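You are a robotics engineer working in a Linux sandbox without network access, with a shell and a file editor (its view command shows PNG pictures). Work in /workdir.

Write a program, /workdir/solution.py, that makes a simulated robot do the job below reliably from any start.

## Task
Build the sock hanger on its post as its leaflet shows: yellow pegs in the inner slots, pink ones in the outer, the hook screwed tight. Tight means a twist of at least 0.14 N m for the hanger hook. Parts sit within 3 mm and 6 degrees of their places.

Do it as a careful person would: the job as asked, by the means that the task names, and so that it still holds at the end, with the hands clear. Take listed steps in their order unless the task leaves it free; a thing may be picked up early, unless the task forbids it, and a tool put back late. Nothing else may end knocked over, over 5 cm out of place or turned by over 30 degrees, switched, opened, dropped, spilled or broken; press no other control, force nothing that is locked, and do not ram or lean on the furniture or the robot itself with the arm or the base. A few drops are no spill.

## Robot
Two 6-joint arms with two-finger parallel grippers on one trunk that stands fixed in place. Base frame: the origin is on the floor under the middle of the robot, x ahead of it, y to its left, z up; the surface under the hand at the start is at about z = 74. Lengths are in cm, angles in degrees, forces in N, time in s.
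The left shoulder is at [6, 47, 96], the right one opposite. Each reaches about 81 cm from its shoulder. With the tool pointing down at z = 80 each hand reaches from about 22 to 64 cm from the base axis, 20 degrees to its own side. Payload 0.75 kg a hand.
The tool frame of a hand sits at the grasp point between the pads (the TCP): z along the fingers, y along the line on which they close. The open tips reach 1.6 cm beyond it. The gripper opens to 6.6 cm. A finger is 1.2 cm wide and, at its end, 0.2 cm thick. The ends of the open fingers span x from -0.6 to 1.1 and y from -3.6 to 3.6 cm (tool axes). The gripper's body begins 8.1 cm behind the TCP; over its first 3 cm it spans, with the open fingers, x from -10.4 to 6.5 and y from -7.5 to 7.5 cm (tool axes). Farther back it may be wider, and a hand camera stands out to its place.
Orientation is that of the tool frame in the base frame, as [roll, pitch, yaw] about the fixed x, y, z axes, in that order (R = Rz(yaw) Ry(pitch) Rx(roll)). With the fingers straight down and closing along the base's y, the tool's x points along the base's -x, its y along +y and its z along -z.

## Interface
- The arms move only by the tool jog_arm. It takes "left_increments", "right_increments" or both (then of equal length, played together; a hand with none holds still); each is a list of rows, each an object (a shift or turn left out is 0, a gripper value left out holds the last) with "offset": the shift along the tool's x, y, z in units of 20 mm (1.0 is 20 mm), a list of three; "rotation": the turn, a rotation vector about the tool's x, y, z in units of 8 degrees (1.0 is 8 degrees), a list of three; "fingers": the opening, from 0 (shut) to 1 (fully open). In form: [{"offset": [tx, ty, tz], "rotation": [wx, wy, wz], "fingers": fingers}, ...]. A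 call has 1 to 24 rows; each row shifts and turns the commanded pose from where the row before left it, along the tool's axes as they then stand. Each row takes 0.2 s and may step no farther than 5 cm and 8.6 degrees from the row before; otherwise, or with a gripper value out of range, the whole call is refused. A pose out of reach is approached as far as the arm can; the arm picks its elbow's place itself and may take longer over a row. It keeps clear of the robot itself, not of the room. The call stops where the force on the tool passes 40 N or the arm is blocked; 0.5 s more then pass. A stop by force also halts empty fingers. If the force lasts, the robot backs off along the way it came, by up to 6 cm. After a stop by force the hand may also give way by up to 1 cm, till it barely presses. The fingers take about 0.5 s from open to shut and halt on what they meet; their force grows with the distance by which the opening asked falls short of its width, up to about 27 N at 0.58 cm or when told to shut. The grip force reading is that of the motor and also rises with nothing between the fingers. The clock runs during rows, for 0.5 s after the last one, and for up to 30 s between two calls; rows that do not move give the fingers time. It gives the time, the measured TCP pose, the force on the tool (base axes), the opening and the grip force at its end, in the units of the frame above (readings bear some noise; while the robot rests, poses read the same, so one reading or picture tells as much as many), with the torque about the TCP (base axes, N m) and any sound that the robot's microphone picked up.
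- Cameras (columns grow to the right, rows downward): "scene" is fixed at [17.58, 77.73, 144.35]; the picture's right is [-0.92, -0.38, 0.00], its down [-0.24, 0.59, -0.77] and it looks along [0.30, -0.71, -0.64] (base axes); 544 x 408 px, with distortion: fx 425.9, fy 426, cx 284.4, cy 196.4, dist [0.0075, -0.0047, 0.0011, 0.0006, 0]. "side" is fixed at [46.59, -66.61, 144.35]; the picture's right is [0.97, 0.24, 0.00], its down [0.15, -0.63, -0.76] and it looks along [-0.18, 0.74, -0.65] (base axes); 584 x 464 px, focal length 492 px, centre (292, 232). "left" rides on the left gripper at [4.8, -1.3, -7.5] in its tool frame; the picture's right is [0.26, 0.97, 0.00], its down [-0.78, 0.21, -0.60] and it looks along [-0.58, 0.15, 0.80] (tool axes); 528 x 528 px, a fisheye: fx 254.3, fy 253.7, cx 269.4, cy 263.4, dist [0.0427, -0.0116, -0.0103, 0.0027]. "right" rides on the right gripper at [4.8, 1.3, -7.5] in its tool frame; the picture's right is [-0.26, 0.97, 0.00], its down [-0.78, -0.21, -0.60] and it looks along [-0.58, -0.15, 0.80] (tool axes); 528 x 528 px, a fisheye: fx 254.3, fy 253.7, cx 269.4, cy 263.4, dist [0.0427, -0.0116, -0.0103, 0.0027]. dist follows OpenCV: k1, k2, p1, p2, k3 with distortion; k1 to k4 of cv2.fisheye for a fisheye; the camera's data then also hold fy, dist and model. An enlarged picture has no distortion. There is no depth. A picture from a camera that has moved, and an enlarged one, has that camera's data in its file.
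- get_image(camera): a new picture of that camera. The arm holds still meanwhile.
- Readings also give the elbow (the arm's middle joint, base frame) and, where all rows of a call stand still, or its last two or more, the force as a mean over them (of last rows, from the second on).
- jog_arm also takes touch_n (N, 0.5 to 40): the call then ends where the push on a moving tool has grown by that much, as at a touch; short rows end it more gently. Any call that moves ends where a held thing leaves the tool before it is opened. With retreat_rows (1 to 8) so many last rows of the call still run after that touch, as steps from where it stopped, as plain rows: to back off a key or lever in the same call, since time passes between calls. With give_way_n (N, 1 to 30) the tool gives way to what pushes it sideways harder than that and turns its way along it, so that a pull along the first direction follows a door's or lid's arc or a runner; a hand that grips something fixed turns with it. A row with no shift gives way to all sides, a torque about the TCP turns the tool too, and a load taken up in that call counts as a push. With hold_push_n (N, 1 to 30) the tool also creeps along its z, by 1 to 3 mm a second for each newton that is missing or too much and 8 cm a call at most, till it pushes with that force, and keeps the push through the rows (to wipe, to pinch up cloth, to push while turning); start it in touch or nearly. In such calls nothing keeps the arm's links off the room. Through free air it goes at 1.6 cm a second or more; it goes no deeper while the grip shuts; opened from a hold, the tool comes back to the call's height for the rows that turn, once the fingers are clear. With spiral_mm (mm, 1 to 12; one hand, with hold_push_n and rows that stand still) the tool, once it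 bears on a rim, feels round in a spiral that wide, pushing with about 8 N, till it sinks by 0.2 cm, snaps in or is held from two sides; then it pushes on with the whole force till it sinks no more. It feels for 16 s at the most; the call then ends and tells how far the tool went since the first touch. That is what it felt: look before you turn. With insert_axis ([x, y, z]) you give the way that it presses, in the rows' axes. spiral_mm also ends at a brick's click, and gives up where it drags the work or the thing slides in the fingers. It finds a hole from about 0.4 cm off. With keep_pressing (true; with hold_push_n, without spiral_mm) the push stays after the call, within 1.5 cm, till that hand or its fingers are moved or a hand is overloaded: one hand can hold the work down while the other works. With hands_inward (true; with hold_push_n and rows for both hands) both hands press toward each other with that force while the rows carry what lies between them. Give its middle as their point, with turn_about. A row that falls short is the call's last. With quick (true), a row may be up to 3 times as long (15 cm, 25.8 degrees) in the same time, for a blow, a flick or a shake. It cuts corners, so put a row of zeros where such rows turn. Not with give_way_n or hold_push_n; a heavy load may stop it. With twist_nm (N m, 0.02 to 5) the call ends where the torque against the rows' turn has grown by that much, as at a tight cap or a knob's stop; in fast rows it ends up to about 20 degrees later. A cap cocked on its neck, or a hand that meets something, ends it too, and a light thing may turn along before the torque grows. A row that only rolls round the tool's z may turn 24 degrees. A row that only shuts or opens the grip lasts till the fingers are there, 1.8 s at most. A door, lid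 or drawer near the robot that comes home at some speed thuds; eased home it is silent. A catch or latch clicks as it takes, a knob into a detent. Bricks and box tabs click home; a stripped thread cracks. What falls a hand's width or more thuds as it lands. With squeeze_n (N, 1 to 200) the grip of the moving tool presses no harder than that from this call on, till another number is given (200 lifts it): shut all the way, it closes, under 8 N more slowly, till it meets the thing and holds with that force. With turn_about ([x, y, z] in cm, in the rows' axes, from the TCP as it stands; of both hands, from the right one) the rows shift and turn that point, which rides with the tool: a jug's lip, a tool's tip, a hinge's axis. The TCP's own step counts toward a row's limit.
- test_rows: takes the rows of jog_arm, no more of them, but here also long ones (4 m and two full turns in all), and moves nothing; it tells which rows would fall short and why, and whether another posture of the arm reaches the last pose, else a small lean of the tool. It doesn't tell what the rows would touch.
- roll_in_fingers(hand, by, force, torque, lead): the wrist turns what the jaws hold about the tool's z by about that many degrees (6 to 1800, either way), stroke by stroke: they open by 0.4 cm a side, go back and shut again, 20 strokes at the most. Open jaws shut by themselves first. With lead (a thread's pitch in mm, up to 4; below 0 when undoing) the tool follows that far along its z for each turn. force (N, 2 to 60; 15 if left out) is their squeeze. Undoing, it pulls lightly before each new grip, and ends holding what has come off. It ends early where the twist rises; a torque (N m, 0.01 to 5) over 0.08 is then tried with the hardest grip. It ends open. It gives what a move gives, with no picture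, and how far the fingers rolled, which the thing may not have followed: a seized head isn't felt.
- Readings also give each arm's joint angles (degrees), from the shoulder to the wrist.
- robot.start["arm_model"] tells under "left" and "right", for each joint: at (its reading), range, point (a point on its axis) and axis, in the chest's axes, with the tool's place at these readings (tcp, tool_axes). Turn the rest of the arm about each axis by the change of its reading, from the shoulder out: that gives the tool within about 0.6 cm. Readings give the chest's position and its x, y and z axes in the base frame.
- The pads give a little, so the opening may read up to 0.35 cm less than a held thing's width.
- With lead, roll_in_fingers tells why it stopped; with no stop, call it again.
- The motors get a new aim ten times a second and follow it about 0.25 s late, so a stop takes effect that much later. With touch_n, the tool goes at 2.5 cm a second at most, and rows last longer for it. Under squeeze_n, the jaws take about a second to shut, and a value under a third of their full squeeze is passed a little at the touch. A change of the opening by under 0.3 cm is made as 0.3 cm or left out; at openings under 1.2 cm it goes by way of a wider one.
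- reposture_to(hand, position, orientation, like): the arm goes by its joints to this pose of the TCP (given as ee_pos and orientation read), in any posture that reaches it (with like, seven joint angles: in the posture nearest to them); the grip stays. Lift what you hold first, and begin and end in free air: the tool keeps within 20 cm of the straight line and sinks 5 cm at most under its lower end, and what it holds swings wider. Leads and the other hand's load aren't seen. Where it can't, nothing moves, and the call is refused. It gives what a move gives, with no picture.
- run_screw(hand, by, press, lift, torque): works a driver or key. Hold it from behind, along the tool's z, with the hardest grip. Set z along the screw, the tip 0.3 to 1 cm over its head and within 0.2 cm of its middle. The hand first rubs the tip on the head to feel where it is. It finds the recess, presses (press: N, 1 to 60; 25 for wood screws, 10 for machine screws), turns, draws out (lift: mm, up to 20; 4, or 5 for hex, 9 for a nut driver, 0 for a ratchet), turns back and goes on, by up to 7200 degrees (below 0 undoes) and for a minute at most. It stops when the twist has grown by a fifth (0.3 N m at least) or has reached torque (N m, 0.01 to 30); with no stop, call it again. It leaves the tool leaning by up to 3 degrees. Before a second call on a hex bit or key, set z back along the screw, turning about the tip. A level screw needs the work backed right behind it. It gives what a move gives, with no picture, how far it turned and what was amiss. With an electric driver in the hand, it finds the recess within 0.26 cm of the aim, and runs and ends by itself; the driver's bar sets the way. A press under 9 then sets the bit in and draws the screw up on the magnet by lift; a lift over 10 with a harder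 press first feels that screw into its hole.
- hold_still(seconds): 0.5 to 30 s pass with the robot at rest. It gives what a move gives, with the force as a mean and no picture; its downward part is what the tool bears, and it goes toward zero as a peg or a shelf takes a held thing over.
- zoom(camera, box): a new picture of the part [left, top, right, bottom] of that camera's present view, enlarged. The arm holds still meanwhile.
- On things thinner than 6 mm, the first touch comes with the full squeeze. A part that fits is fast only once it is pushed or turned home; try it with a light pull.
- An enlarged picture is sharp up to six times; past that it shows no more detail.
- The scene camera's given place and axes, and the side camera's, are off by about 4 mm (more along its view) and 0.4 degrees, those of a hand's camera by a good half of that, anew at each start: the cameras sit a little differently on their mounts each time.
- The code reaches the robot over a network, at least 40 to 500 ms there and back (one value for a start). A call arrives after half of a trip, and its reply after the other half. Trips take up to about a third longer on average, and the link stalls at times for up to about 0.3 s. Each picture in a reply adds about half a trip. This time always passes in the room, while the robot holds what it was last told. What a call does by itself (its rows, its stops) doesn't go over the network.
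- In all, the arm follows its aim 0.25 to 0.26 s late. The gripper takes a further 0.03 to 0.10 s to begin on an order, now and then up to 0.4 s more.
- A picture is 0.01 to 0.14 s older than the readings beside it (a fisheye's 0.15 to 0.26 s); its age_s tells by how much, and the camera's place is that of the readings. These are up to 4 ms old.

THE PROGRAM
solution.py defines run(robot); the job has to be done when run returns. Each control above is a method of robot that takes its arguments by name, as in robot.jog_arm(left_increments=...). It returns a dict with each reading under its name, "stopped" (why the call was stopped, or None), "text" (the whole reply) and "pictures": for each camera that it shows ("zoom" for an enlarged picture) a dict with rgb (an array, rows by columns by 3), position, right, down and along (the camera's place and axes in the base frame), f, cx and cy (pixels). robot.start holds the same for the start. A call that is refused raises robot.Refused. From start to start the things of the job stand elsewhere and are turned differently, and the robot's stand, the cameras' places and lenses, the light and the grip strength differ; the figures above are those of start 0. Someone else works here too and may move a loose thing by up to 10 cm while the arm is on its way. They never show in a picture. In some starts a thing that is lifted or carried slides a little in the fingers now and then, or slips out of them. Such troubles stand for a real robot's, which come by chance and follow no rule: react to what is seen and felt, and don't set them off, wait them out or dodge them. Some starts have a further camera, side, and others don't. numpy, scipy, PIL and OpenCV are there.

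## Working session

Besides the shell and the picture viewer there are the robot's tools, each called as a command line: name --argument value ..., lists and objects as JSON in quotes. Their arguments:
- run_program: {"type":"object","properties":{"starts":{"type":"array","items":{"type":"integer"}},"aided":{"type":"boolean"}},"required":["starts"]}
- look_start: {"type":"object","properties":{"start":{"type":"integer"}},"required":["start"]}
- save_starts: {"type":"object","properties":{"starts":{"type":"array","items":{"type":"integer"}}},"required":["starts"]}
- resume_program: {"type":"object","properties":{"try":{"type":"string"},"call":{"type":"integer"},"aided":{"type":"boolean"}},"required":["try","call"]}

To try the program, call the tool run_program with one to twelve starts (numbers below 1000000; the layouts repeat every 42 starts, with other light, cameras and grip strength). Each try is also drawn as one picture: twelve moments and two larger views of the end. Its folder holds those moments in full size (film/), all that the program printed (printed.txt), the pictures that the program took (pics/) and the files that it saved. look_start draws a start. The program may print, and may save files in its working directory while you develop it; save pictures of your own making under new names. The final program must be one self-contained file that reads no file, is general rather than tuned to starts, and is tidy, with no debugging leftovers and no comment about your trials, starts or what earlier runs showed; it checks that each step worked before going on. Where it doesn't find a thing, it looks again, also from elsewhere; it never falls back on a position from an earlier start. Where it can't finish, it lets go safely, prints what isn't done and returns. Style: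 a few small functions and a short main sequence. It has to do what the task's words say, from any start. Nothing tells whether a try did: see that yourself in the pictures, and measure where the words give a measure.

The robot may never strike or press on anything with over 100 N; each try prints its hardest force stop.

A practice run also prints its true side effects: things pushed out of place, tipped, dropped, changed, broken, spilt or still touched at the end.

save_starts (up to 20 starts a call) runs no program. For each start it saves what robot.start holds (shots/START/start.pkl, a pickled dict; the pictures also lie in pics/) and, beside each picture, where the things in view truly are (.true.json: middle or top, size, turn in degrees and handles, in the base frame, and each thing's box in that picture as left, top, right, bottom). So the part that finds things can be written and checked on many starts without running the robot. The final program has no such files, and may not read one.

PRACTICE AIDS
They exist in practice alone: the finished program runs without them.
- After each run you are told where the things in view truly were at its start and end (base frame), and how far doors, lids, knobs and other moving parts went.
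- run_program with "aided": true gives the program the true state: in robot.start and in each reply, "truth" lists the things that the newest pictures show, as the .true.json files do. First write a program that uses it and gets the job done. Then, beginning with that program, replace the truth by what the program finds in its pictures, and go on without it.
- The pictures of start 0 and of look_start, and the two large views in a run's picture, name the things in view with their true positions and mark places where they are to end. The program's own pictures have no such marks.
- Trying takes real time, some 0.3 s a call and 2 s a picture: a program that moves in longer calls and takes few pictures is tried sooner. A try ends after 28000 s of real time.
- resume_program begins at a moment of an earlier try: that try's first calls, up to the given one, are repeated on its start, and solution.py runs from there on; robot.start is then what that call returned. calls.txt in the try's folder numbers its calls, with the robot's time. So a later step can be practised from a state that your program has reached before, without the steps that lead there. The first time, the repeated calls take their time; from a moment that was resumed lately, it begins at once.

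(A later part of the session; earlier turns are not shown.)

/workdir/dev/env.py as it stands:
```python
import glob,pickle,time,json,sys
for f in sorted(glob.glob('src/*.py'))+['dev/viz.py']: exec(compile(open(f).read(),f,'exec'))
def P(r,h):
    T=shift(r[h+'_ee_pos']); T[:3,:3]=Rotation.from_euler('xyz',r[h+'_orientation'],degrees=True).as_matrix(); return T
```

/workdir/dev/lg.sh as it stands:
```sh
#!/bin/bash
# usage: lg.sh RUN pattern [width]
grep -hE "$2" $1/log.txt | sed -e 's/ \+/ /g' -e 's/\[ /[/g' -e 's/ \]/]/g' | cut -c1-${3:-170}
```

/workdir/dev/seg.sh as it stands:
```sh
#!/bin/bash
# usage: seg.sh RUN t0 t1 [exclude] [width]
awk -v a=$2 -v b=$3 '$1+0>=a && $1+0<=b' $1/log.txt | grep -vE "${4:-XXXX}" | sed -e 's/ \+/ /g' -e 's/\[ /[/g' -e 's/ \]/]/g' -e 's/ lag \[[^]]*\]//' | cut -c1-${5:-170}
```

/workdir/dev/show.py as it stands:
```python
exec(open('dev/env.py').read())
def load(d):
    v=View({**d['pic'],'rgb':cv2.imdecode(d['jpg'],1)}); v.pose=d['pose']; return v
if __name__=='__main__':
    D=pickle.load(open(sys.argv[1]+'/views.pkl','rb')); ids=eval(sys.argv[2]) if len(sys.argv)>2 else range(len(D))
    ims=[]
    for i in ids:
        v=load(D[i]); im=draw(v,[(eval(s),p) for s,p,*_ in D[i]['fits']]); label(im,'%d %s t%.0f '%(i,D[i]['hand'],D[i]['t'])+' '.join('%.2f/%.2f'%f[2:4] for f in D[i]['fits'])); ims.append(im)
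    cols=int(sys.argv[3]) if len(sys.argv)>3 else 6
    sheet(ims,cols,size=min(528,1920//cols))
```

View /workdir/a.png

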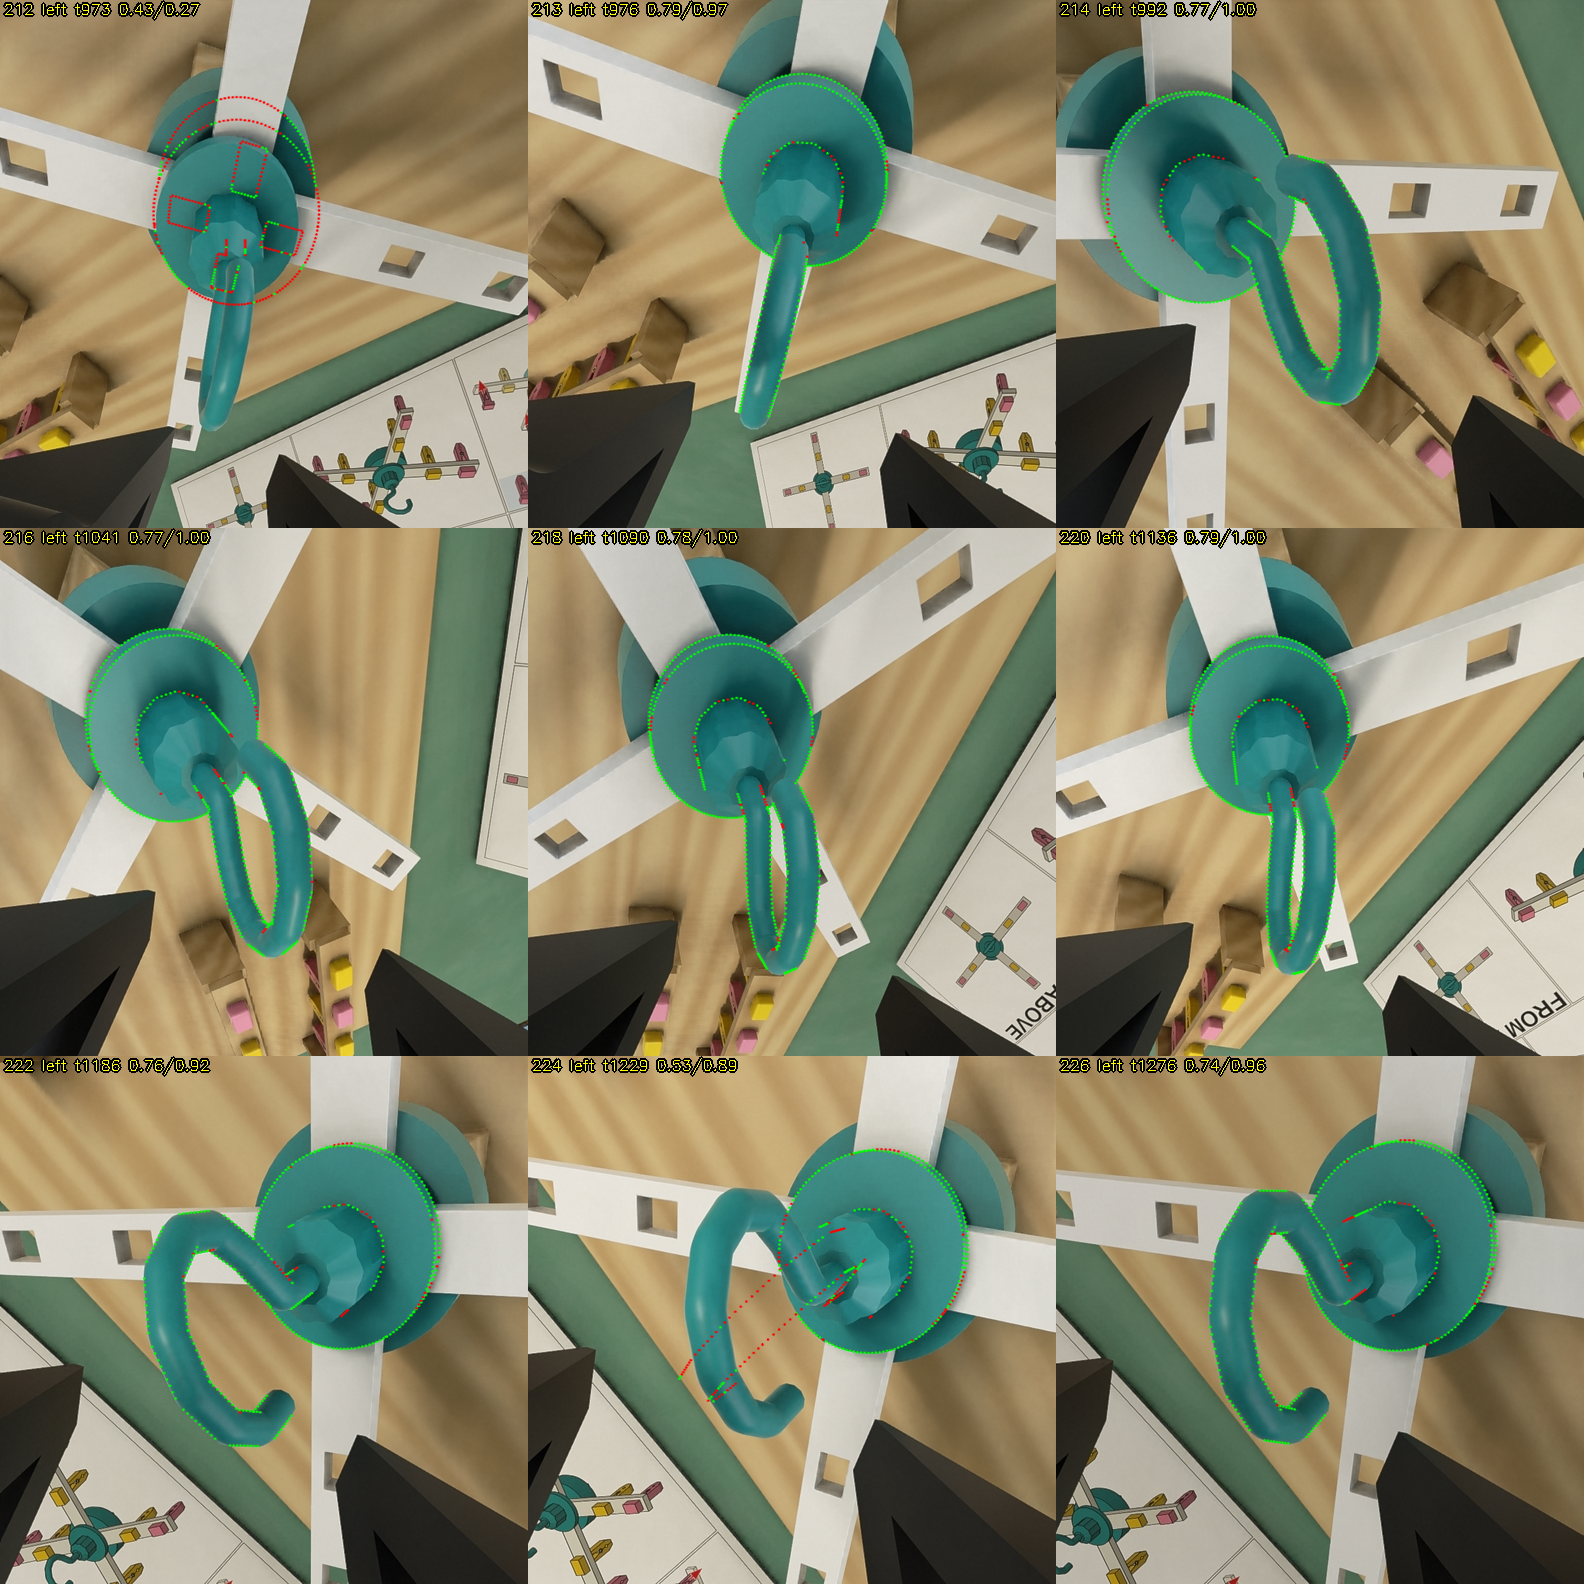

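```bash
cd /workdir && dev/seg.sh runs/032_start7 1145 1187 "LOOK" 260 | cut -c1-250; dev/seg.sh runs/029_start0 0 2000 "LOOK|TEXT" 200 | tail -40
```

```text
1145.0 l 7 q [-46. 42. 52. 0. 58. -154.] p [50.06 1. 94.69] err [0.08 -0.03 0.26] F [-4.3, 5.4, 0.4] [0.04, 0.09, 0.01] w 4.51 
1145.9 l 1 q [-46. 42. 52. -0. 58. -154.] p [50.14 0.84 94.81] err [0.16 -0.19 0.37] F [-1.8, 1.9, 0.9] [0.03, -0.02, -0.01] w 3.0 
1149.8 l 32 {'twist_nm': 0.15} q [-47. 43. 50. -0. 59. -48.] p [49.99 0.38 94.77] err [0. 0. 0.] F [3.8, -3.3, 1.1] [0.06, 0.08, 0.01] w 3.0 stopped in row 16 (left hand): the torque grew by the amount asked; the commanded pose is now the measured on
1149.8 TEXT ["left joints allow a turn about the tool's z of: [220.0, -120.0]", 'stopped in row 16 (left hand): the torque grew by the amount asked; the commanded pose is now the measured one']
1151.0 l 3 {'twist_nm': 1.0} q [-47. 43. 50. 1. 59. -46.] p [50.34 0.54 94.85] err [-0.03 -0.22 0.16] F [3.4, -4.4, -0.3] [0.01, 0.14, 0.03] w 3.03 
1151.0 TEXT ['left_mean force: [1.6, -2.35, -0.52]', 'right_mean force: [0.1, 0.37, 0.46]', "left joints allow a turn about the tool's z of: [220.0, -130.0]"]
1152.1 l 3 {'twist_nm': 1.0} q [-47. 43. 50. 1. 59. -43.] p [50.33 0.47 94.84] err [-0.04 -0.27 0.15] F [3.3, -4.1, 0.1] [0.06, 0.08, 0.04] w 3.03 
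1152.1 TEXT ['left_mean force: [3.18, -4.08, -0.46]', 'right_mean force: [0.0, 0.22, 0.08]', "left joints allow a turn about the tool's z of: [210.0, -130.0]"]
1153.3 l 3 {'twist_nm': 1.0} q [-47. 43. 50. 1. 59. -40.] p [50.27 0.44 94.84] err [-0.09 -0.29 0.14] F [-2.7, 1.2, -2.9] [-0.11, -0.07, 0.09] w 3.07 
1153.3 TEXT ['left_mean force: [-0.39, -1.03, -1.45]', 'right_mean force: [0.18, 0.04, -0.29]', "left joints allow a turn about the tool's z of: [210.0, -130.0]"]
1154.5 l 3 {'twist_nm': 1.0} q [-47. 43. 50. 1. 59. -37.] p [50.23 0.43 94.87] err [-0.12 -0.28 0.17] F [-2.1, 0.7, -1.5] [-0.02, -0.02, 0.06] w 3.03 
1154.5 TEXT ['left_mean force: [-1.45, 0.45, -1.8]', 'right_mean force: [0.02, 0.24, -0.09]', "left joints allow a turn about the tool's z of: [210.0, -140.0]"]
1155.7 l 3 {'twist_nm': 1.0} q [-47. 43. 50. 1. 59. -34.] p [50.26 0.45 95.03] err [-0.09 -0.24 0.32] F [-1.6, 1.8, -1.2] [0.01, 0.11, 0.0] w 3.0 
1155.7 TEXT ['left_mean force: [-2.24, 1.33, -0.4]', 'right_mean force: [-0.3, -0.02, -0.24]', "left joints allow a turn about the tool's z of: [200.0, -140.0]"]
1156.8 l 3 {'twist_nm': 1.0} q [-47. 43. 50. 1. 59. -31.] p [50.3 0.42 95.06] err [-0.05 -0.26 0.35] F [-0.4, -0.1, -0.2] [0.08, 0.04, 0.04] w 3.0 
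1156.8 TEXT ['left_mean force: [-1.0, 0.38, -0.37]', 'right_mean force: [0.05, 0.3, 0.1]', "left joints allow a turn about the tool's z of: [200.0, -140.0]"]
1158.0 l 3 {'twist_nm': 1.0} q [-47. 43. 49. 1. 60. -28.] p [50.32 0.37 95.2] err [-0.02 -0.29 0.49] F [-6.2, 4.4, -1.7] [-0.12, -0.03, 0.0] w 3.0 
1158.0 TEXT ['left_mean force: [-5.13, 5.13, -2.82]', 'right_mean force: [0.11, 0.19, 0.05]', "left joints allow a turn about the tool's z of: [200.0, -140.0]"]
1160.2 l 8 {'twist_nm': 1.0} q [-46. 43. 51. 1. 58. -73.] p [50.49 0.84 94.48] err [0.15 -0.06 -0.14] F [6.4, -6.8, 0.7] [0.07, 0.13, 0.01] w 3.0 
1160.2 TEXT ['left_mean force: [5.07, -5.22, 0.25]', 'right_mean force: [0.16, 0.17, 0.03]', "left joints allow a turn about the tool's z of: [240.0, -100.0]"]
1161.2 l 1 q [-46. 43. 51. 1. 59. -73.] p [50.55 0.89 94.5] err [0.2 -0.01 -0.12] F [5.2, -4.6, 0.2] [-0.01, 0.01, 0.0] w 4.51 
1163.2 l 7 q [-46. 36. 55. 1. 61. -73.] p [49.08 2.36 98.54] err [0.19 -0.07 -0.05] F [6.2, -5.3, -0.1] [-0.13, -0.05, 0.01] w 4.51 
1163.2 STEP stroke False cpu 0.6
1163.2 locate HOOK n 15 m 0.78 s 0.92 mid [50.22 0.7 90.47] moved [0.05 0.04 -0.] [0. -0.3 42.4] 
1165.8 l 8 q [-46. 36. 56. 1. 60. -115.] p [48.99 2.6 98.53] err [0.22 0.01 0.05] F [3.3, -3.4, -0.6] [-0.08, -0.03, 0.01] w 4.51 
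1167.0 l 3 q [-46. 35. 56. 0. 60. -115.] p [48.71 2.51 98.48] err [-0.06 -0.08 -0.] F [4.1, -3.3, 0.3] [-0.02, -0.05, -0.01] w 4.51 
1169.0 l 7 q [-46. 42. 52. 0. 58. -115.] p [50.23 0.97 94.9] err [-0. -0.1 0.39] F [-4.9, 4.5, 0.0] [0.09, 0.03, 0.01] w 4.51 
1170.0 l 1 q [-46. 42. 52. 0. 57. -115.] p [50.36 0.84 95.01] err [0.13 -0.23 0.51] F [-1.1, 0.7, 0.9] [0.11, 0.0, 0.02] w 3.0 
1172.8 l 32 {'twist_nm': 0.15} q [-47. 43. 50. -0. 59. -46.] p [50.03 0.33 94.92] err [0. 0. 0.] F [-0.9, 0.9, -1.4] [-0.06, -0.03, 0.0] w 3.0 stopped in row 12 (left hand): the torque grew by the amount asked; the commanded pose is now the measured 
1172.8 TEXT ["left joints allow a turn about the tool's z of: [220.0, -130.0]", 'stopped in row 12 (left hand): the torque grew by the amount asked; the commanded pose is now the measured one']
1174.0 l 3 {'twist_nm': 1.0} q [-46. 43. 50. -0. 59. -43.] p [50.19 0.47 94.73] err [-0.21 -0.31 0.05] F [1.7, -2.6, -1.1] [-0.18, -0.1, 0.05] w 3.03 
1174.0 TEXT ['left_mean force: [1.69, -3.18, -0.41]', 'right_mean force: [0.03, -0.09, -0.23]', "left joints allow a turn about the tool's z of: [210.0, -130.0]"]
1175.2 l 3 {'twist_nm': 1.0} q [-46. 43. 50. -0. 59. -40.] p [50.18 0.49 94.73] err [-0.22 -0.26 0.04] F [0.3, -1.6, -1.9] [-0.14, 0.03, 0.08] w 3.07 
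1175.2 TEXT ['left_mean force: [1.08, -2.73, -1.11]', 'right_mean force: [0.19, 0.03, 0.02]', "left joints allow a turn about the tool's z of: [210.0, -130.0]"]
1176.4 l 3 {'twist_nm': 1.0} q [-46. 43. 50. -0. 59. -37.] p [50.19 0.5 94.74] err [-0.21 -0.25 0.05] F [1.1, -1.6, -1.0] [-0.12, 0.04, 0.09] w 3.03 
1176.4 TEXT ['left_mean force: [0.7, -2.15, -1.17]', 'right_mean force: [0.06, 0.1, 0.11]', "left joints allow a turn about the tool's z of: [210.0, -130.0]"]
1177.5 l 3 {'twist_nm': 1.0} q [-46. 43. 50. -0. 59. -34.] p [50.15 0.47 94.74] err [-0.25 -0.25 0.04] F [0.2, -2.0, -1.5] [0.04, 0.02, 0.03] w 3.03 
1177.5 TEXT ['left_mean force: [0.28, -1.47, -0.99]', 'right_mean force: [0.18, -0.42, -0.15]', "left joints allow a turn about the tool's z of: [200.0, -140.0]"]
1178.7 l 3 {'twist_nm': 1.0} q [-46. 43. 50. -0. 59. -31.] p [50.16 0.46 94.76] err [-0.23 -0.25 0.06] F [-3.2, 2.4, -2.3] [-0.13, -0.04, 0.08] w 3.03 
1178.7 TEXT ['left_mean force: [-3.26, 2.32, -2.35]', 'right_mean force: [-0.29, -0.2, 0.02]', "left joints allow a turn about the tool's z of: [200.0, -140.0]"]
1179.9 l 3 {'twist_nm': 1.0} q [-46. 43. 50. -0. 59. -28.] p [50.18 0.48 94.82] err [-0.21 -0.21 0.11] F [-3.3, 3.8, -2.1] [-0.05, 0.04, 0.03] w 3.03 
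1179.9 TEXT ['left_mean force: [-3.56, 2.42, -2.29]', 'right_mean force: [0.06, -0.02, 0.33]', "left joints allow a turn about the tool's z of: [200.0, -140.0]"]
1181.1 l 3 {'twist_nm': 1.0} q [-46. 43. 50. -0. 59. -25.] p [50.24 0.47 94.92] err [-0.14 -0.2 0.21] F [-2.4, 1.1, 0.1] [0.04, 0.06, 0.01] w 3.0 
1181.1 TEXT ['left_mean force: [-3.23, 2.0, -0.95]', 'right_mean force: [0.15, -0.33, -0.05]', "left joints allow a turn about the tool's z of: [200.0, -150.0]"]
1183.2 l 8 {'twist_nm': 1.0} q [-46. 43. 51. -0. 58. -70.] p [50.46 0.97 94.44] err [0.07 0.05 -0.18] F [6.0, -6.6, 0.4] [0.08, 0.04, -0.02] w 3.0 
1183.2 TEXT ['left_mean force: [5.69, -6.22, -0.22]', 'right_mean force: [-0.31, -0.38, 0.09]', "left joints allow a turn about the tool's z of: [240.0, -100.0]"]
1184.0 l 1 q [-46. 43. 51. -0. 58. -70.] p [50.5 0.93 94.5] err [0.11 0.02 -0.13] F [6.0, -5.8, 0.9] [0.1, 0.11, 0.0] w 4.51 
1186.0 l 7 q [-46. 36. 55. -0. 61. -70.] p [48.84 2.7 98.51] err [-0.09 0.26 -0.09] F [-1.4, -0.4, -2.6] [-0.1, -0.04, 0.01] w 4.51 
1186.0 STEP stroke False cpu 0.5
1186.0 locate HOOK n 15 m 0.76 s 0.92 mid [50.24 0.68 90.47] moved [0.03 -0.02 -0.] [-0.3 -0.3 44.3] 
 374.2 l 3 {'twist_nm': 5} q [-52. 36. 56. 5. 86. -22.] p [39.81 6.08 95.21] err [0.33 0.3 0.38] F [0.8, 0.7, 2.3] [-0.08, -0.14, 0.23] w 3.13 
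 374.2 REL 2 j -22.2 Mz 0.23 w 3.13 3.6 [([40.1, 6.1, 90.6], -157.0, 1)] [-47.0, -90.0] []
 375.5 l 3 {'twist_nm': 5} q [-52. 36. 56. 4. 86. -21.] p [39.8 6.08 95.21] err [0.32 0.31 0.38] F [1.2, -0.5, 3.1] [0.0, -0.06, 0.34] w 3.16 
 375.5 REL 4 j -21.1 Mz 0.34 w 3.16 4.5 [([40.1, 6.1, 90.6], -157.0, 1)] [-48.0, -90.0] []
 377.3 l 3 {'twist_nm': 5} q [-52. 36. 56. 4. 86. -20.] p [39.81 6.06 95.2] err [0.34 0.3 0.37] F [3.2, -4.4, 5.2] [0.06, 0.12, 0.53] w 3.22 
 377.3 REL 6 j -20.2 Mz 0.53 w 3.22 9.0 [([40.1, 6.1, 90.6], -157.0, 1)] [-48.0, -90.0] []
 378.6 l 3 {'twist_nm': 5} q [-52. 36. 56. 4. 86. -20.] p [39.84 6.03 95.2] err [0.37 0.28 0.37] F [3.5, -5.6, 7.1] [0.12, 0.11, 0.73] w 3.22 
 378.6 REL 8 j -19.7 Mz 0.73 w 3.22 8.8 [([40.1, 6.1, 90.6], -157.0, 0)] [-48.0, -90.0] []
 380.4 l 3 {'twist_nm': 5} q [-52. 36. 56. 4. 86. -18.] p [39.79 6.09 95.2] err [0.33 0.35 0.37] F [1.3, -2.3, 3.1] [0.0, 0.04, 0.85] w 3.28 
 380.4 REL 10 j -18.2 Mz 0.85 w 3.28 13.6 [([40.1, 6.2, 90.6], -157.0, 1)] [-48.0, -90.0] []
 381.7 l 3 {'twist_nm': 5} q [-52. 36. 56. 4. 86. -17.] p [39.79 6.13 95.21] err [0.34 0.4 0.38] F [-1.2, -0.6, 2.0] [-0.04, -0.04, 1.14] w 3.31 
 381.7 REL 13 j -17.2 Mz 1.14 w 3.31 14.4 [([40.1, 6.2, 90.6], -158.0, 1)] [-49.0, -90.0] []
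 383.0 l 3 {'twist_nm': 5} q [-52. 36. 56. 4. 86. -16.] p [39.8 6.13 95.22] err [0.36 0.41 0.39] F [-2.8, 2.4, -0.2] [-0.05, -0.02, 1.46] w 3.36 
 383.0 REL 16 j -16.0 Mz 1.46 w 3.36 15.5 [([40.1, 6.2, 90.6], -158.0, 1)] [-49.0, -90.0] []
 384.3 l 3 {'twist_nm': 5} q [-52. 36. 56. 4. 86. -17.] p [39.83 6.1 95.24] err [0. 0. 0.] F [1.2, -3.7, 3.5] [0.13, 0.1, 0.48] w 3.39 stopped in row 3 (left hand): the arm was blocked; the commanded 
 384.3 REL 20 j -17.2 Mz 0.48 w 3.39 16.3 [([40.1, 6.2, 90.6], -157.0, 1)] [-48.0, -90.0] []
 385.9 l 5 {'twist_nm': 5} q [-52. 36. 56. 4. 86. -17.] p [39.87 6.15 95.27] err [0. 0. 0.] F [1.2, -3.6, 2.9] [0.15, 0.09, 0.56] w 3.42 stopped in row 5 (left hand): the arm was blocked; the commande
 385.9 REL 24 j -16.7 Mz 0.56 w 3.42 16.9 [([40.2, 6.2, 90.7], -157.0, 1)] [-48.0, -90.0] []
 387.4 l 6 {'twist_nm': 5} q [-52. 37. 56. 4. 86. -17.] p [39.91 6.15 95.28] err [0. 0. 0.] F [1.9, -3.8, 2.4] [0.16, 0.09, 0.55] w 3.39 stopped in row 5 (left hand): the arm was blocked; the commande
 387.4 REL 28 j -16.7 Mz 0.55 w 3.39 16.8 [([40.2, 6.2, 90.7], -157.0, 1)] [-48.0, -90.0] []
 388.9 l 6 {'twist_nm': 5} q [-51. 36. 56. 4. 86. -17.] p [40.24 6.38 95.3] err [0. 0. 0.] F [0.3, 1.2, 1.1] [-0.03, 0.07, 0.16] w 2.87 stopped in row 4 (left hand): the arm was blocked; the commanded
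 388.9 REL 32 j -16.8 Mz 0.16 w 2.87 4.1 [([39.8, 6.3, 90.7], -155.0, 3)] [-46.0, -90.0] []
 391.4 l 7 {'twist_nm': 5} q [-52. 37. 56. 5. 86. 17.] p [39.79 5.95 95.37] err [0.46 0.3 0.55] F [2.9, -1.2, 1.4] [0.02, 0.1, 0.08] w 2.99 
 391.4 REL 38 j 16.8 Mz 0.08 w 2.99 0.1 [([39.4, 6.8, 90.7], -154.0, 7)] [-45.0, -90.0] []
 392.7 l 3 {'twist_nm': 5} q [-53. 37. 56. 5. 86. 23.] p [39.65 5.8 95.37] err [0.36 0.17 0.56] F [4.0, -3.8, 2.2] [0.08, 0.04, 0.06] w 2.99 
 392.7 REL 44 j 22.8 Mz 0.06 w 2.99 0.1 [([39.3, 6.9, 90.7], -154.0, 7)] [-45.0, -90.0] []
 394.0 l 3 {'twist_nm': 5} q [-53. 37. 56. 5. 86. 29.] p [39.5 5.61 95.35] err [0.24 -0.02 0.54] F [6.9, -8.0, 5.6] [0.16, 0.13, 0.12] w 2.99 
 394.0 REL 50 j 28.6 Mz 0.12 w 2.99 0.0 [([39.3, 6.9, 90.7], -154.0, 7)] [-45.0, -90.0] []
 395.5 l 4 {'twist_nm': 5} q [-53. 36. 56. 5. 86. 39.] p [39.26 5.38 95.32] err [0.05 -0.24 0.51] F [8.1, -11.0, 6.1] [0.1, 0.16, 0.08] w 2.93 
 395.5 REL 60 j 38.6 Mz 0.08 w 2.93 0.1 [([39.2, 7.1, 90.7], -154.0, 8)] [-45.0, -90.0] []
```

```bash
cd /workdir && python - <<'E'
import pickle
D=pickle.load(open('runs/032_start7/views.pkl','rb'))
print([(i,round(D[i]['t'])) for i in (143,144,151,152,163,164,172,175)])
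E
dev/lg.sh runs/032_start7 "STEP" 200 | head -60; python dev/show.py runs/032_start7 "[144,145,146,147,164,165,166,167,168]" 3
```

```text
[(143, 552), (144, 556), (151, 584), (152, 586), (163, 645), (164, 658), (172, 694), (175, 710)]
 184.2 STEP survey None cpu 74.4
 184.2 STEP missing []
 184.2 STEP choose ARM [48. 15.7 76.] | l tip[2.6 0. 0.3] z[-0.3 0. -1.] x[1. 0. -0.3] w2.2 | cost 2.9 seat [45.4 6.4 83.9] entry [1. -1. 0.] cpu 2.4
 208.3 STEP pick_up None cpu 1.2
 208.3 STEP choose ARM [47.9 15.6 79.5] | l tip[2.6 -0.1 0.2] z[-0.2 -0. -1.] x[1. 0. -0.2] w2.2 | cost 3.2 seat [45.4 6.4 83.9] entry [1. -1. 0.] cpu 0.4
 224.7 STEP enter False cpu 1.6
 235.1 STEP enter False cpu 1.9
 247.2 STEP enter False cpu 1.9
 247.2 STEP insert TROUBLE a part doesn't go in
 249.3 STEP recover None cpu 0.0
 249.3 STEP choose ARM [45.6 6.4 85.6] | l tip[2.7 -0.1 0.2] z[-0.2 -0. -1.] x[1. 0. -0.2] w2.2 | cost 5.3 seat [45.4 6.4 83.9] entry [1. -1. 0.] cpu 0.3
 262.7 STEP enter False cpu 1.5
 273.1 STEP enter False cpu 1.9
 283.4 STEP enter False cpu 1.9
 283.4 STEP insert TROUBLE a part doesn't go in
 285.5 STEP recover None cpu 0.0
 285.5 STEP choose ARM [45.2 7.3 84.8] | l tip[2.7 -0.1 0.2] z[-0.2 -0. -1.] x[1. -0. -0.2] w2.2 | cost 7.5 seat [45.4 6.4 83.9] entry [1. -1. 0.] cpu 0.7
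 305.8 STEP enter True cpu 2.4
 308.1 STEP push True cpu 0.5
 312.6 STEP inspect 0.0852430830302513 cpu 0.5
 312.6 STEP insert None cpu 3.9
 312.6 STEP truth [('hanger arm', [44.3, 6.9, 83.4], 6)]
 312.6 STEP choose ARM [36.7 13.5 77.8] | r tip[10.1 -0.4 0.5] z[-0.7 -0.7 0.] x[0.7 -0.7 0.] w1.0 > l tip[2.6 0. 0.4] z[0.5 0. -0.9] x[-0.9 0. -0.5] w2.2 | cost 1.5 seat [56.8 -5.3 83.9] entry [-1. -
 325.9 STEP pick_up TROUBLE a part isn't where it was
 345.5 STEP survey None cpu 14.4
 345.5 STEP recover None cpu 14.4
 345.5 STEP choose ARM [37.2 15.5 78.5] | r tip[12.8 -0.4 0.5] z[-0.7 -0.7 0.] x[0.7 -0.7 0.] w1.0 > l tip[2.6 0. 0.4] z[0.5 0. -0.9] x[-0.9 0. -0.5] w2.2 | cost 1.5 seat [56.8 -5.3 83.9] entry [-1. -
 359.8 STEP pick_up TROUBLE a part isn't where it was
 388.1 STEP survey None cpu 17.1
 388.1 STEP recover None cpu 17.1
 388.1 STEP choose ARM [40.8 23.3 76.4] | l tip[5.4 0. 0.7] z[0.3 0. 1.] x[-1. 0. 0.3] w2.2 > r tip[2.6 0. 0.4] z[0.5 0. -0.9] x[-0.9 0. -0.5] w2.2 | cost 1.8 seat [56.9 6.2 83.9] entry [-1. -1. 0.] c
 415.4 STEP pick_up None cpu 1.3
 415.4 STEP choose ARM [40.8 23.3 80.5] | l tip[5.5 -0. 0.6] z[0.3 -0. 1.] x[-1. -0. 0.3] w2.2 > r tip[2.6 0. 0.4] z[0.5 0. -0.9] x[-0.9 0. -0.5] w2.2 | cost 1.8 seat [56.9 6.2 83.9] entry [-1. -1. 0.
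 453.0 STEP hand_over None cpu 3.0
 453.0 STEP choose ARM [40.1 10.8 92.] | r tip[2.6 0. 0.5] z[0.5 0. -0.9] x[-0.9 0. -0.5] w2.2 | cost 1.8 seat [56.9 6.2 83.9] entry [-1. -1. 0.] cpu 0.3
 480.4 STEP enter True cpu 2.9
 482.9 STEP push True cpu 0.6
 487.4 STEP inspect 0.17305498425716515 cpu 0.5
 487.4 STEP insert None cpu 4.8
 487.4 STEP truth [('hanger arm', [55.7, 6.6, 83.6], 5)]
 487.4 STEP choose ARM [61.8 23.8 76.7] | l tip[12.8 0. 0.1] z[-0.7 0. -0.7] x[-0.7 0. 0.7] w2.2 > r tip[2.6 0. 0.3] z[-0.3 0. -1.] x[1. 0. -0.3] w2.2 | cost 3.1 seat [45.2 -5.1 83.9] entry [1. -1. 0.
 512.2 STEP pick_up None cpu 1.2
 512.2 STEP choose ARM [60.9 23.6 80.2] | l tip[12.9 -0. -0.1] z[-0.7 0. -0.7] x[-0.7 0. 0.7] w2.2 > r tip[2.6 0. 0.3] z[-0.3 0. -1.] x[1. 0. -0.3] w2.2 | cost 3.1 seat [45.2 -5.1 83.9] entry [1. -1. 
 545.6 STEP hand_over None cpu 2.2
 545.6 STEP choose ARM [39.8 -9. 93.] | r tip[2.7 0. 0.3] z[-0.3 -0. -1.] x[1. -0. -0.3] w2.2 | cost 3.0 seat [45.2 -5.1 83.9] entry [1. -1. 0.] cpu 0.2
 571.0 STEP enter False cpu 2.7
 583.5 STEP enter False cpu 1.7
 594.7 STEP enter False cpu 1.8
 594.7 STEP insert TROUBLE a part doesn't go in
 597.0 STEP recover None cpu 0.0
 597.0 STEP choose ARM [44.9 -5.1 85.7] | r tip[2.7 0. 0.3] z[-0.3 -0. -1.] x[1. -0. -0.3] w2.2 | cost 5.1 seat [45.2 -5.1 83.9] entry [1. -1. 0.] cpu 0.2
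 613.4 STEP enter True cpu 1.8
 615.9 STEP push True cpu 0.6
 620.5 STEP inspect 0.5551113345061793 cpu 0.5
 620.5 STEP insert None cpu 3.7
 620.5 STEP truth [('hanger arm', [44.1, -5.0, 83.9], 4)]
 620.5 STEP choose ARM [54.2 30. 77.1] | l tip[2.6 0. 0.4] z[0.5 0. -0.9] x[-0.9 0. -0.5] w2.2 | cost 1.8 seat [56.8 -5.3 83.9] entry [-1. -1. 0.] cpu 1.6
 645.2 STEP pick_up None cpu 1.1
 645.2 STEP choose ARM [53.8 29.9 81.] | l tip[2.7 -0. 0.4] z[0.5 -0. -0.9] x[-0.9 0. -0.5] w2.2 | cost 1.7 seat [56.8 -5.3 83.9] entry [-1. -1. 0.] cpu 0.1
 675.3 STEP enter False cpu 9.4
```

View /workdir/a.png

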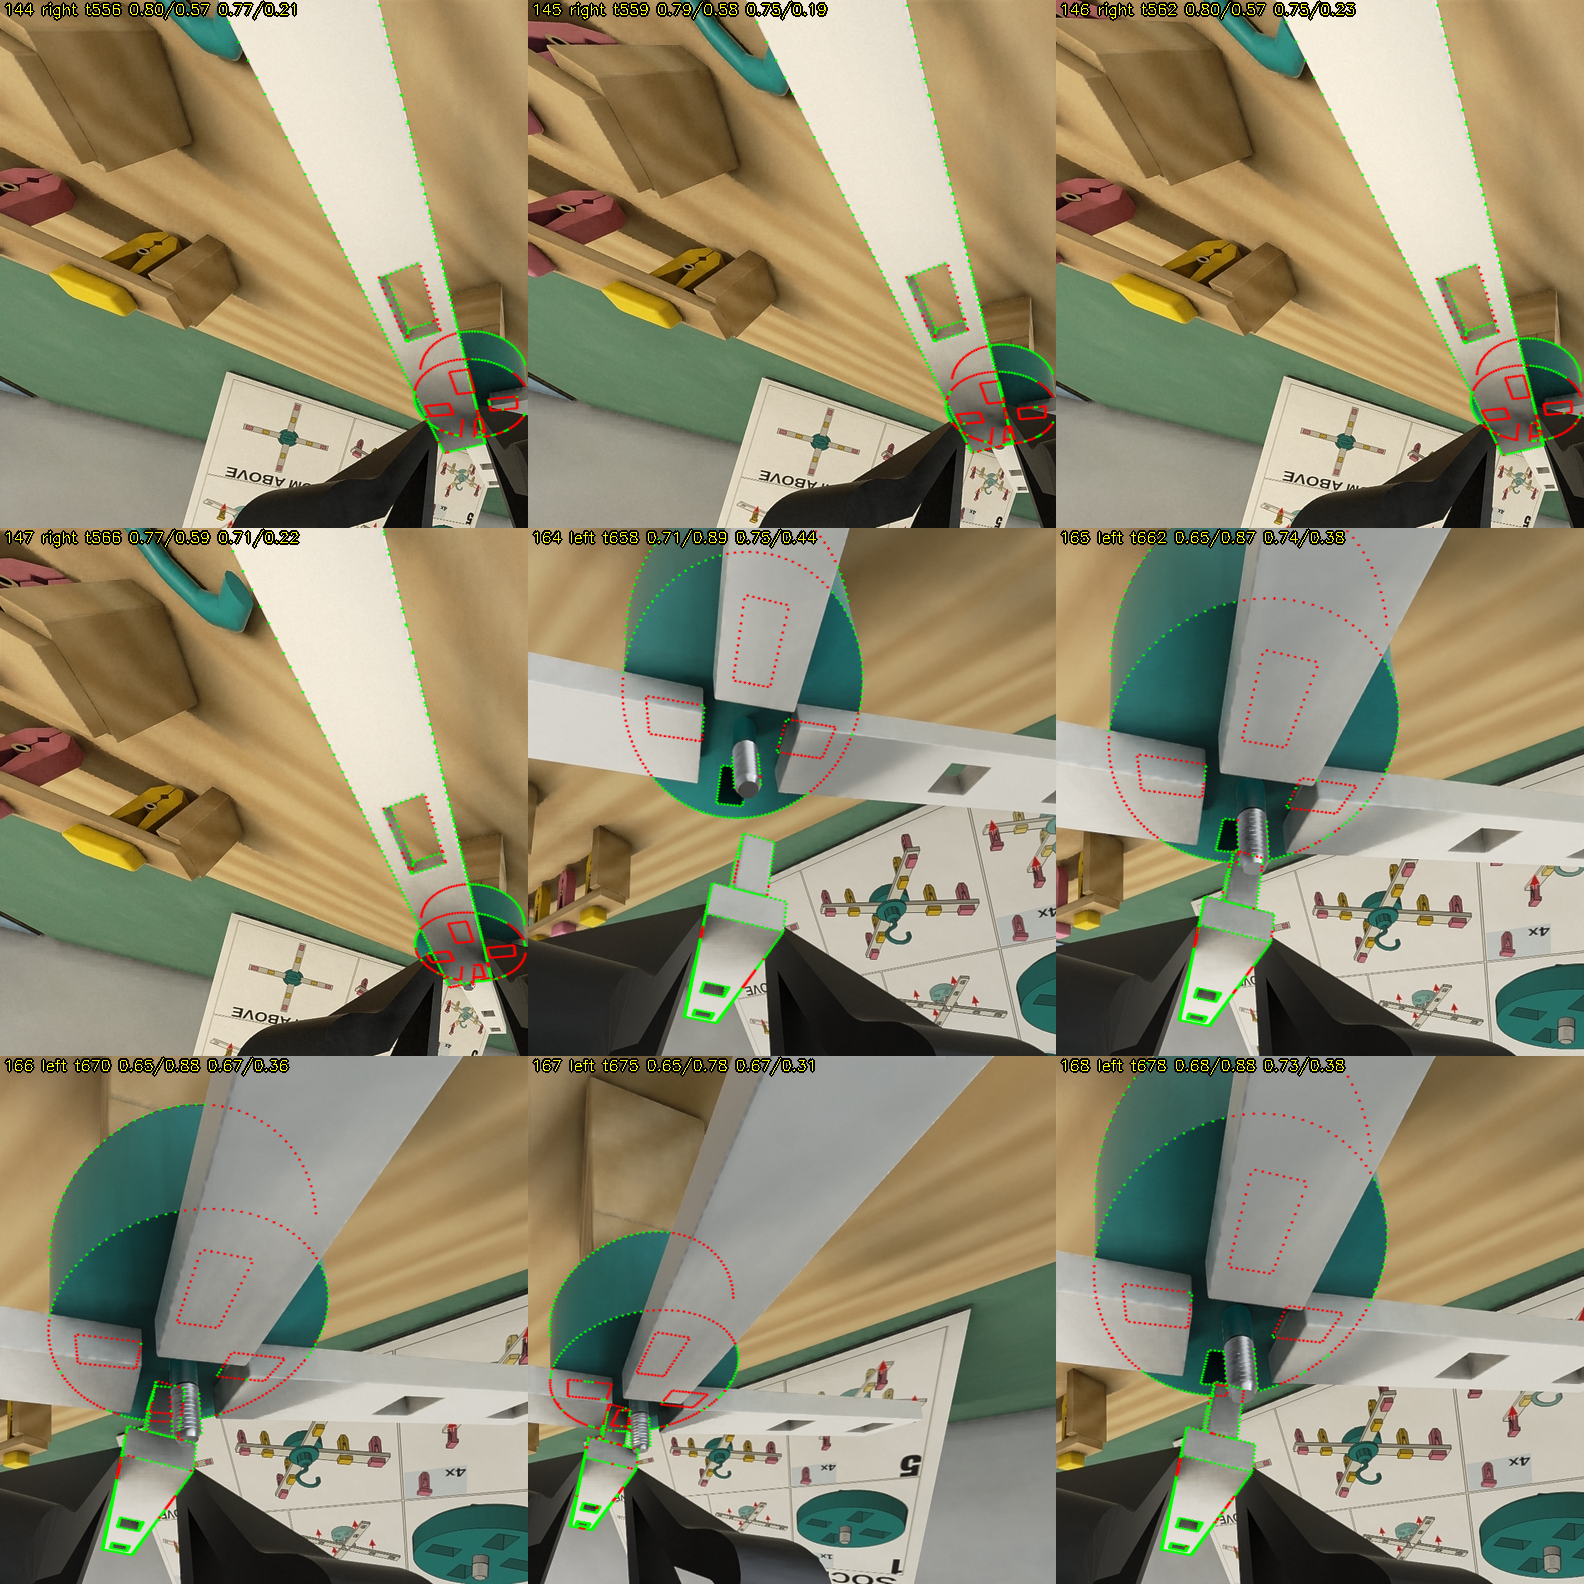

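```bash
cd /workdir && dev/seg.sh runs/032_start7 657 722 "LOOK|TEXT|locate" 150 | sed -e 's/ q \[[^]]*\]//' | head -50; dev/lg.sh runs/032_start7 "STEP" 150 | tail -n +61 | head -24
```

```text
 658.0 l 4 p [50.89 -0.53 91.95] err [0.2 0.16 0.36] F [0.2, 0.2, 1.1] [0.15, 0.03, 0.03] w 2.07 
 658.0 FIT past [0.81 -0.46] h 3.47 rot [12.4 -1.6 -1.2] F [0.2, 0.2, 1.1] goal [50.68 0.36 84.48] [0.6 -2.8 0.3]
 660.6 l 6 p [51.51 -1.09 89.73] err [0.16 0.08 0.48] F [0.9, 0.3, 1.2] [0.06, 0.07, 0.06] w 2.07 
 661.8 l 3 p [51.43 -1.08 89.3] err [0.09 0.09 0.05] F [-0.5, 0.0, 1.5] [0.07, 0.06, 0.06] w 2.07 
 661.8 FIT past [-0.35 -0.43] h 0.76 rot [12.8 -9. -0.] F [-0.5, 0.0, 1.5] goal [50.69 0.37 84.48] [0.5 -3. 0.4]
 667.5 l 4 p [51.45 -1.16 88.18] err [0.04 0.03 0.08] F [-1.2, 0.6, 2.1] [0.06, 0.07, 0.04] w 2.07 
 669.6 l 8 p [50.94 -1.05 88.29] err [0.59 0.12 0.24] F [9.2, -9.2, -2.5] [-0.14, -0.14, 0.02] w 2.07 
 669.6 FIT past [-0.09 -0.11] h -0.30 rot [12.7 -8.8 -0.] F [9.2, -9.2, -2.5] goal [50.58 0.47 84.49] [0.6 -4.3 0.3]
 675.3 l 4 p [50.3 -1.33 88.31] err [0.15 0.03 0.2] F [3.6, -4.9, 0.2] [0.1, -0.01, 0.08] w 2.07 
 675.3 FIT past [0.41 0.49] h -0.10 rot [12.7 -12.9 0.4] F [3.6, -4.9, 0.2] goal [50.75 0.24 84.43] [0.8 -0.9 0.1]
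 675.3 STEP enter False cpu 9.4
 677.9 l 5 p [51.56 -1.46 89.17] err [-0.02 0.03 0.05] F [-3.0, 5.0, 0.3] [-0.04, -0.01, -0.06] w 2.07 
 677.9 FIT past [-0.57 -0.35] h 0.63 rot [13.5 -6.9 -0.4] F [-3.0, 5.0, 0.3] goal [50.66 0.36 84.48] [0.5 -3.1 0.3]
 679.9 l 4 p [51.35 -1.28 88.07] err [-0.03 -0.07 -0.02] F [3.7, -5.4, -1.3] [0.07, 0.03, 0.05] w 2.07 
 682.1 l 8 p [50.92 -1.02 88.32] err [0.6 0.18 0.27] F [9.6, -10.2, -2.6] [-0.15, -0.17, 0.07] w 2.07 
 682.1 FIT past [-0.08 -0.12] h -0.26 rot [12.7 -8.5 0.1] F [9.6, -10.2, -2.6] goal [50.56 0.49 84.48] [0.6 -4.3 0.5]
 686.1 l 4 p [50.82 -1.02 88.35] err [0.7 0.31 0.26] F [7.2, -6.8, -0.1] [-0.02, -0.04, 0.06] w 2.07 
 686.1 FIT past [-0.08 -0.06] h -0.23 rot [12.9 -9.6 0.5] F [7.2, -6.8, -0.1] goal [50.56 0.49 84.48] [0.6 -4.3 0.5]
 690.7 l 17 p [51.54 -1.37 88.3] err [-0.07 -0.46 1.08] F [-3.1, 2.2, 5.6] [-0.05, 0.08, -0.03] w 2.07 
 690.7 FIT past [0.16 0.57] h -0.08 rot [0.1 -6.2 0.] F [-3.1, 2.2, 5.6] goal [50.88 0.19 84.44] [0.3 0.8 0.1]
 690.7 STEP enter False cpu 4.3
 693.0 l 5 p [51.68 -1.64 88.9] err [-0.1 -0.06 -0.2] F [3.5, -4.5, -2.0] [-0.1, 0.0, -0.05] w 2.07 
 694.2 l 3 p [51.67 -1.6 88.9] err [-0.11 -0.02 -0.2] F [2.5, -2.7, -2.6] [-0.03, -0.07, -0.05] w 2.07 
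 694.2 FIT past [-0.65 -0.27] h 0.38 rot [13. -4.8 -0.9] F [2.5, -2.7, -2.6] goal [50.66 0.41 84.44] [0.4 -3.1 0.4]
 696.1 l 3 p [51.35 -1.03 88.94] err [0.05 0.07 -0.27] F [3.7, -5.5, -2.8] [0.1, 0.08, 0.09] w 2.07 
 697.3 l 3 p [51.35 -1.04 89.03] err [0.05 0.07 -0.18] F [3.4, -4.5, -2.1] [0.02, 0.06, 0.07] w 2.07 
 697.3 FIT past [-0.31 -0.43] h 0.53 rot [13.2 -8.8 0.2] F [3.4, -4.5, -2.1] goal [50.64 0.41 84.44] [0.4 -3. 0.4]
 699.4 l 4 p [51.39 -1.21 88.53] err [0.03 -0.06 0.48] F [0.4, -0.3, 1.5] [0.07, 0.04, 0.05] w 2.07 
 701.6 l 8 p [50.46 -1.2 88.33] err [0.15 -0.06 0.32] F [4.0, -4.5, -1.5] [0.0, 0.04, 0.03] w 2.07 
 701.6 FIT past [0.36 0.31] h -0.09 rot [12.7 -11.7 0.5] F [4.0, -4.5, -1.5] goal [50.76 0.31 84.42] [0.6 -0.9 0.]
 701.6 STEP enter False cpu 4.2
 701.6 STEP insert TROUBLE a part doesn't go in
 705.4 l 1 p [50.32 -1.26 88.38] err [0.02 -0.12 0.37] F [3.0, -4.1, -2.0] [0.01, 0.03, 0.03] w 2.07 
 706.1 r 1 p [31.12 -37.73 111.01] err [-0.41 -0.02 0.41] F [0.2, 0.0, 0.6] [0.0, -0.07, 0.02] w 3.77 
 706.1 STEP recover None cpu 0.0
 706.1 STEP choose ARM [55.1 -5.5 87.4] | l tip[2.7 -0. 0.4] z[0.6 0. -0.8] x[-0.8 0. -0.6] w2.2 | cost 4.0 seat [56.8 -5.3 83.9] entry [-1. -1. 0.] c
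 708.0 l 5 p [47.12 -2.13 97.67] err [-0.01 0.04 -0.13] F [0.9, -0.2, -2.7] [-0.05, -0.06, -0.05] w 2.07 
 709.8 l 6 p [50.61 -0.49 91.83] err [0.08 0.12 0.35] F [-1.8, 2.6, 1.0] [0.14, 0.06, 0.07] w 2.07 
 709.8 FIT past [0.82 -0.28] h 3.37 rot [12.2 -7.4 -0.4] F [-1.8, 2.6, 1.0] goal [50.71 0.34 84.45] [0.5 -1.7 0.2]
 716.5 l 6 p [51.49 -1.18 89.37] err [0.05 0.1 0.19] F [-3.2, 3.5, 1.6] [0.09, 0.1, 0.05] w 2.07 
 717.7 l 3 p [51.55 -1.24 89.34] err [0.11 0.04 0.15] F [-3.0, 3.3, 1.4] [0.09, 0.07, 0.07] w 2.07 
 717.7 FIT past [-0.4 -0.43] h 0.87 rot [12.9 -8.8 0.2] F [-3.0, 3.3, 1.4] goal [50.71 0.35 84.44] [0.4 -1.8 0.3]
 690.7 STEP enter False cpu 4.3
 701.6 STEP enter False cpu 4.2
 701.6 STEP insert TROUBLE a part doesn't go in
 706.1 STEP recover None cpu 0.0
 706.1 STEP choose ARM [55.1 -5.5 87.4] | l tip[2.7 -0. 0.4] z[0.6 0. -0.8] x[-0.8 0. -0.6] w2.2 | cost 4.0 seat [56.8 -5.3 83.9] entry [-1. -1. 0.] c
 736.5 STEP enter False cpu 9.6
 754.1 STEP enter False cpu 6.4
 764.0 STEP enter False cpu 2.0
 764.0 STEP insert TROUBLE a part doesn't go in
 766.2 STEP recover None cpu 0.0
 766.2 STEP choose ARM [54.8 -5.5 87.3] | l tip[2.7 -0. 0.4] z[0.6 0. -0.8] x[-0.8 0. -0.6] w2.2 | cost 6.0 seat [56.8 -5.3 83.9] entry [-1. -1. 0.] c
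 791.9 STEP enter True cpu 6.7
 794.4 STEP push True cpu 0.6
 799.1 STEP inspect 0.10144427604308959 cpu 0.4
 799.1 STEP insert None cpu 8.5
 799.1 STEP truth [('hanger arm', [55.0, -4.6, 83.8], 3)]
 799.1 STEP choose HOOK [39.9 -23.5 77.5] | r tip[0.4 0. 9.6] z[1. 0. -0.3] x[0.3 0. 1.] w0.8 | cost 1.6 seat [51.1 0.5 90.5] entry [-1. -0. -0.] cpu 
 822.5 STEP pick_up TROUBLE a part isn't where it was
 842.1 STEP survey None cpu 11.7
 842.1 STEP recover None cpu 11.7
 842.1 STEP choose HOOK [42.9 -14.1 76.4] | r tip[-2.1 -0.4 0.3] z[0.3 -1. 0.] x[-1. -0.3 0.] w0.6 > l tip[-0.3 0. 9.1] z[-0.5 0. -0.9] x[0.9 0. -0.5]
 879.8 STEP pick_up None cpu 1.1
 879.8 STEP choose HOOK [42.9 -14.2 80.2] | r tip[-2.2 -0.3 0.3] z[0.3 -1. 0.] x[-1. -0.3 -0.] w0.6 > l tip[-0.3 0. 9.1] z[-0.5 0. -0.9] x[0.9 0. -0.5
 920.7 STEP hand_over None cpu 14.6
```

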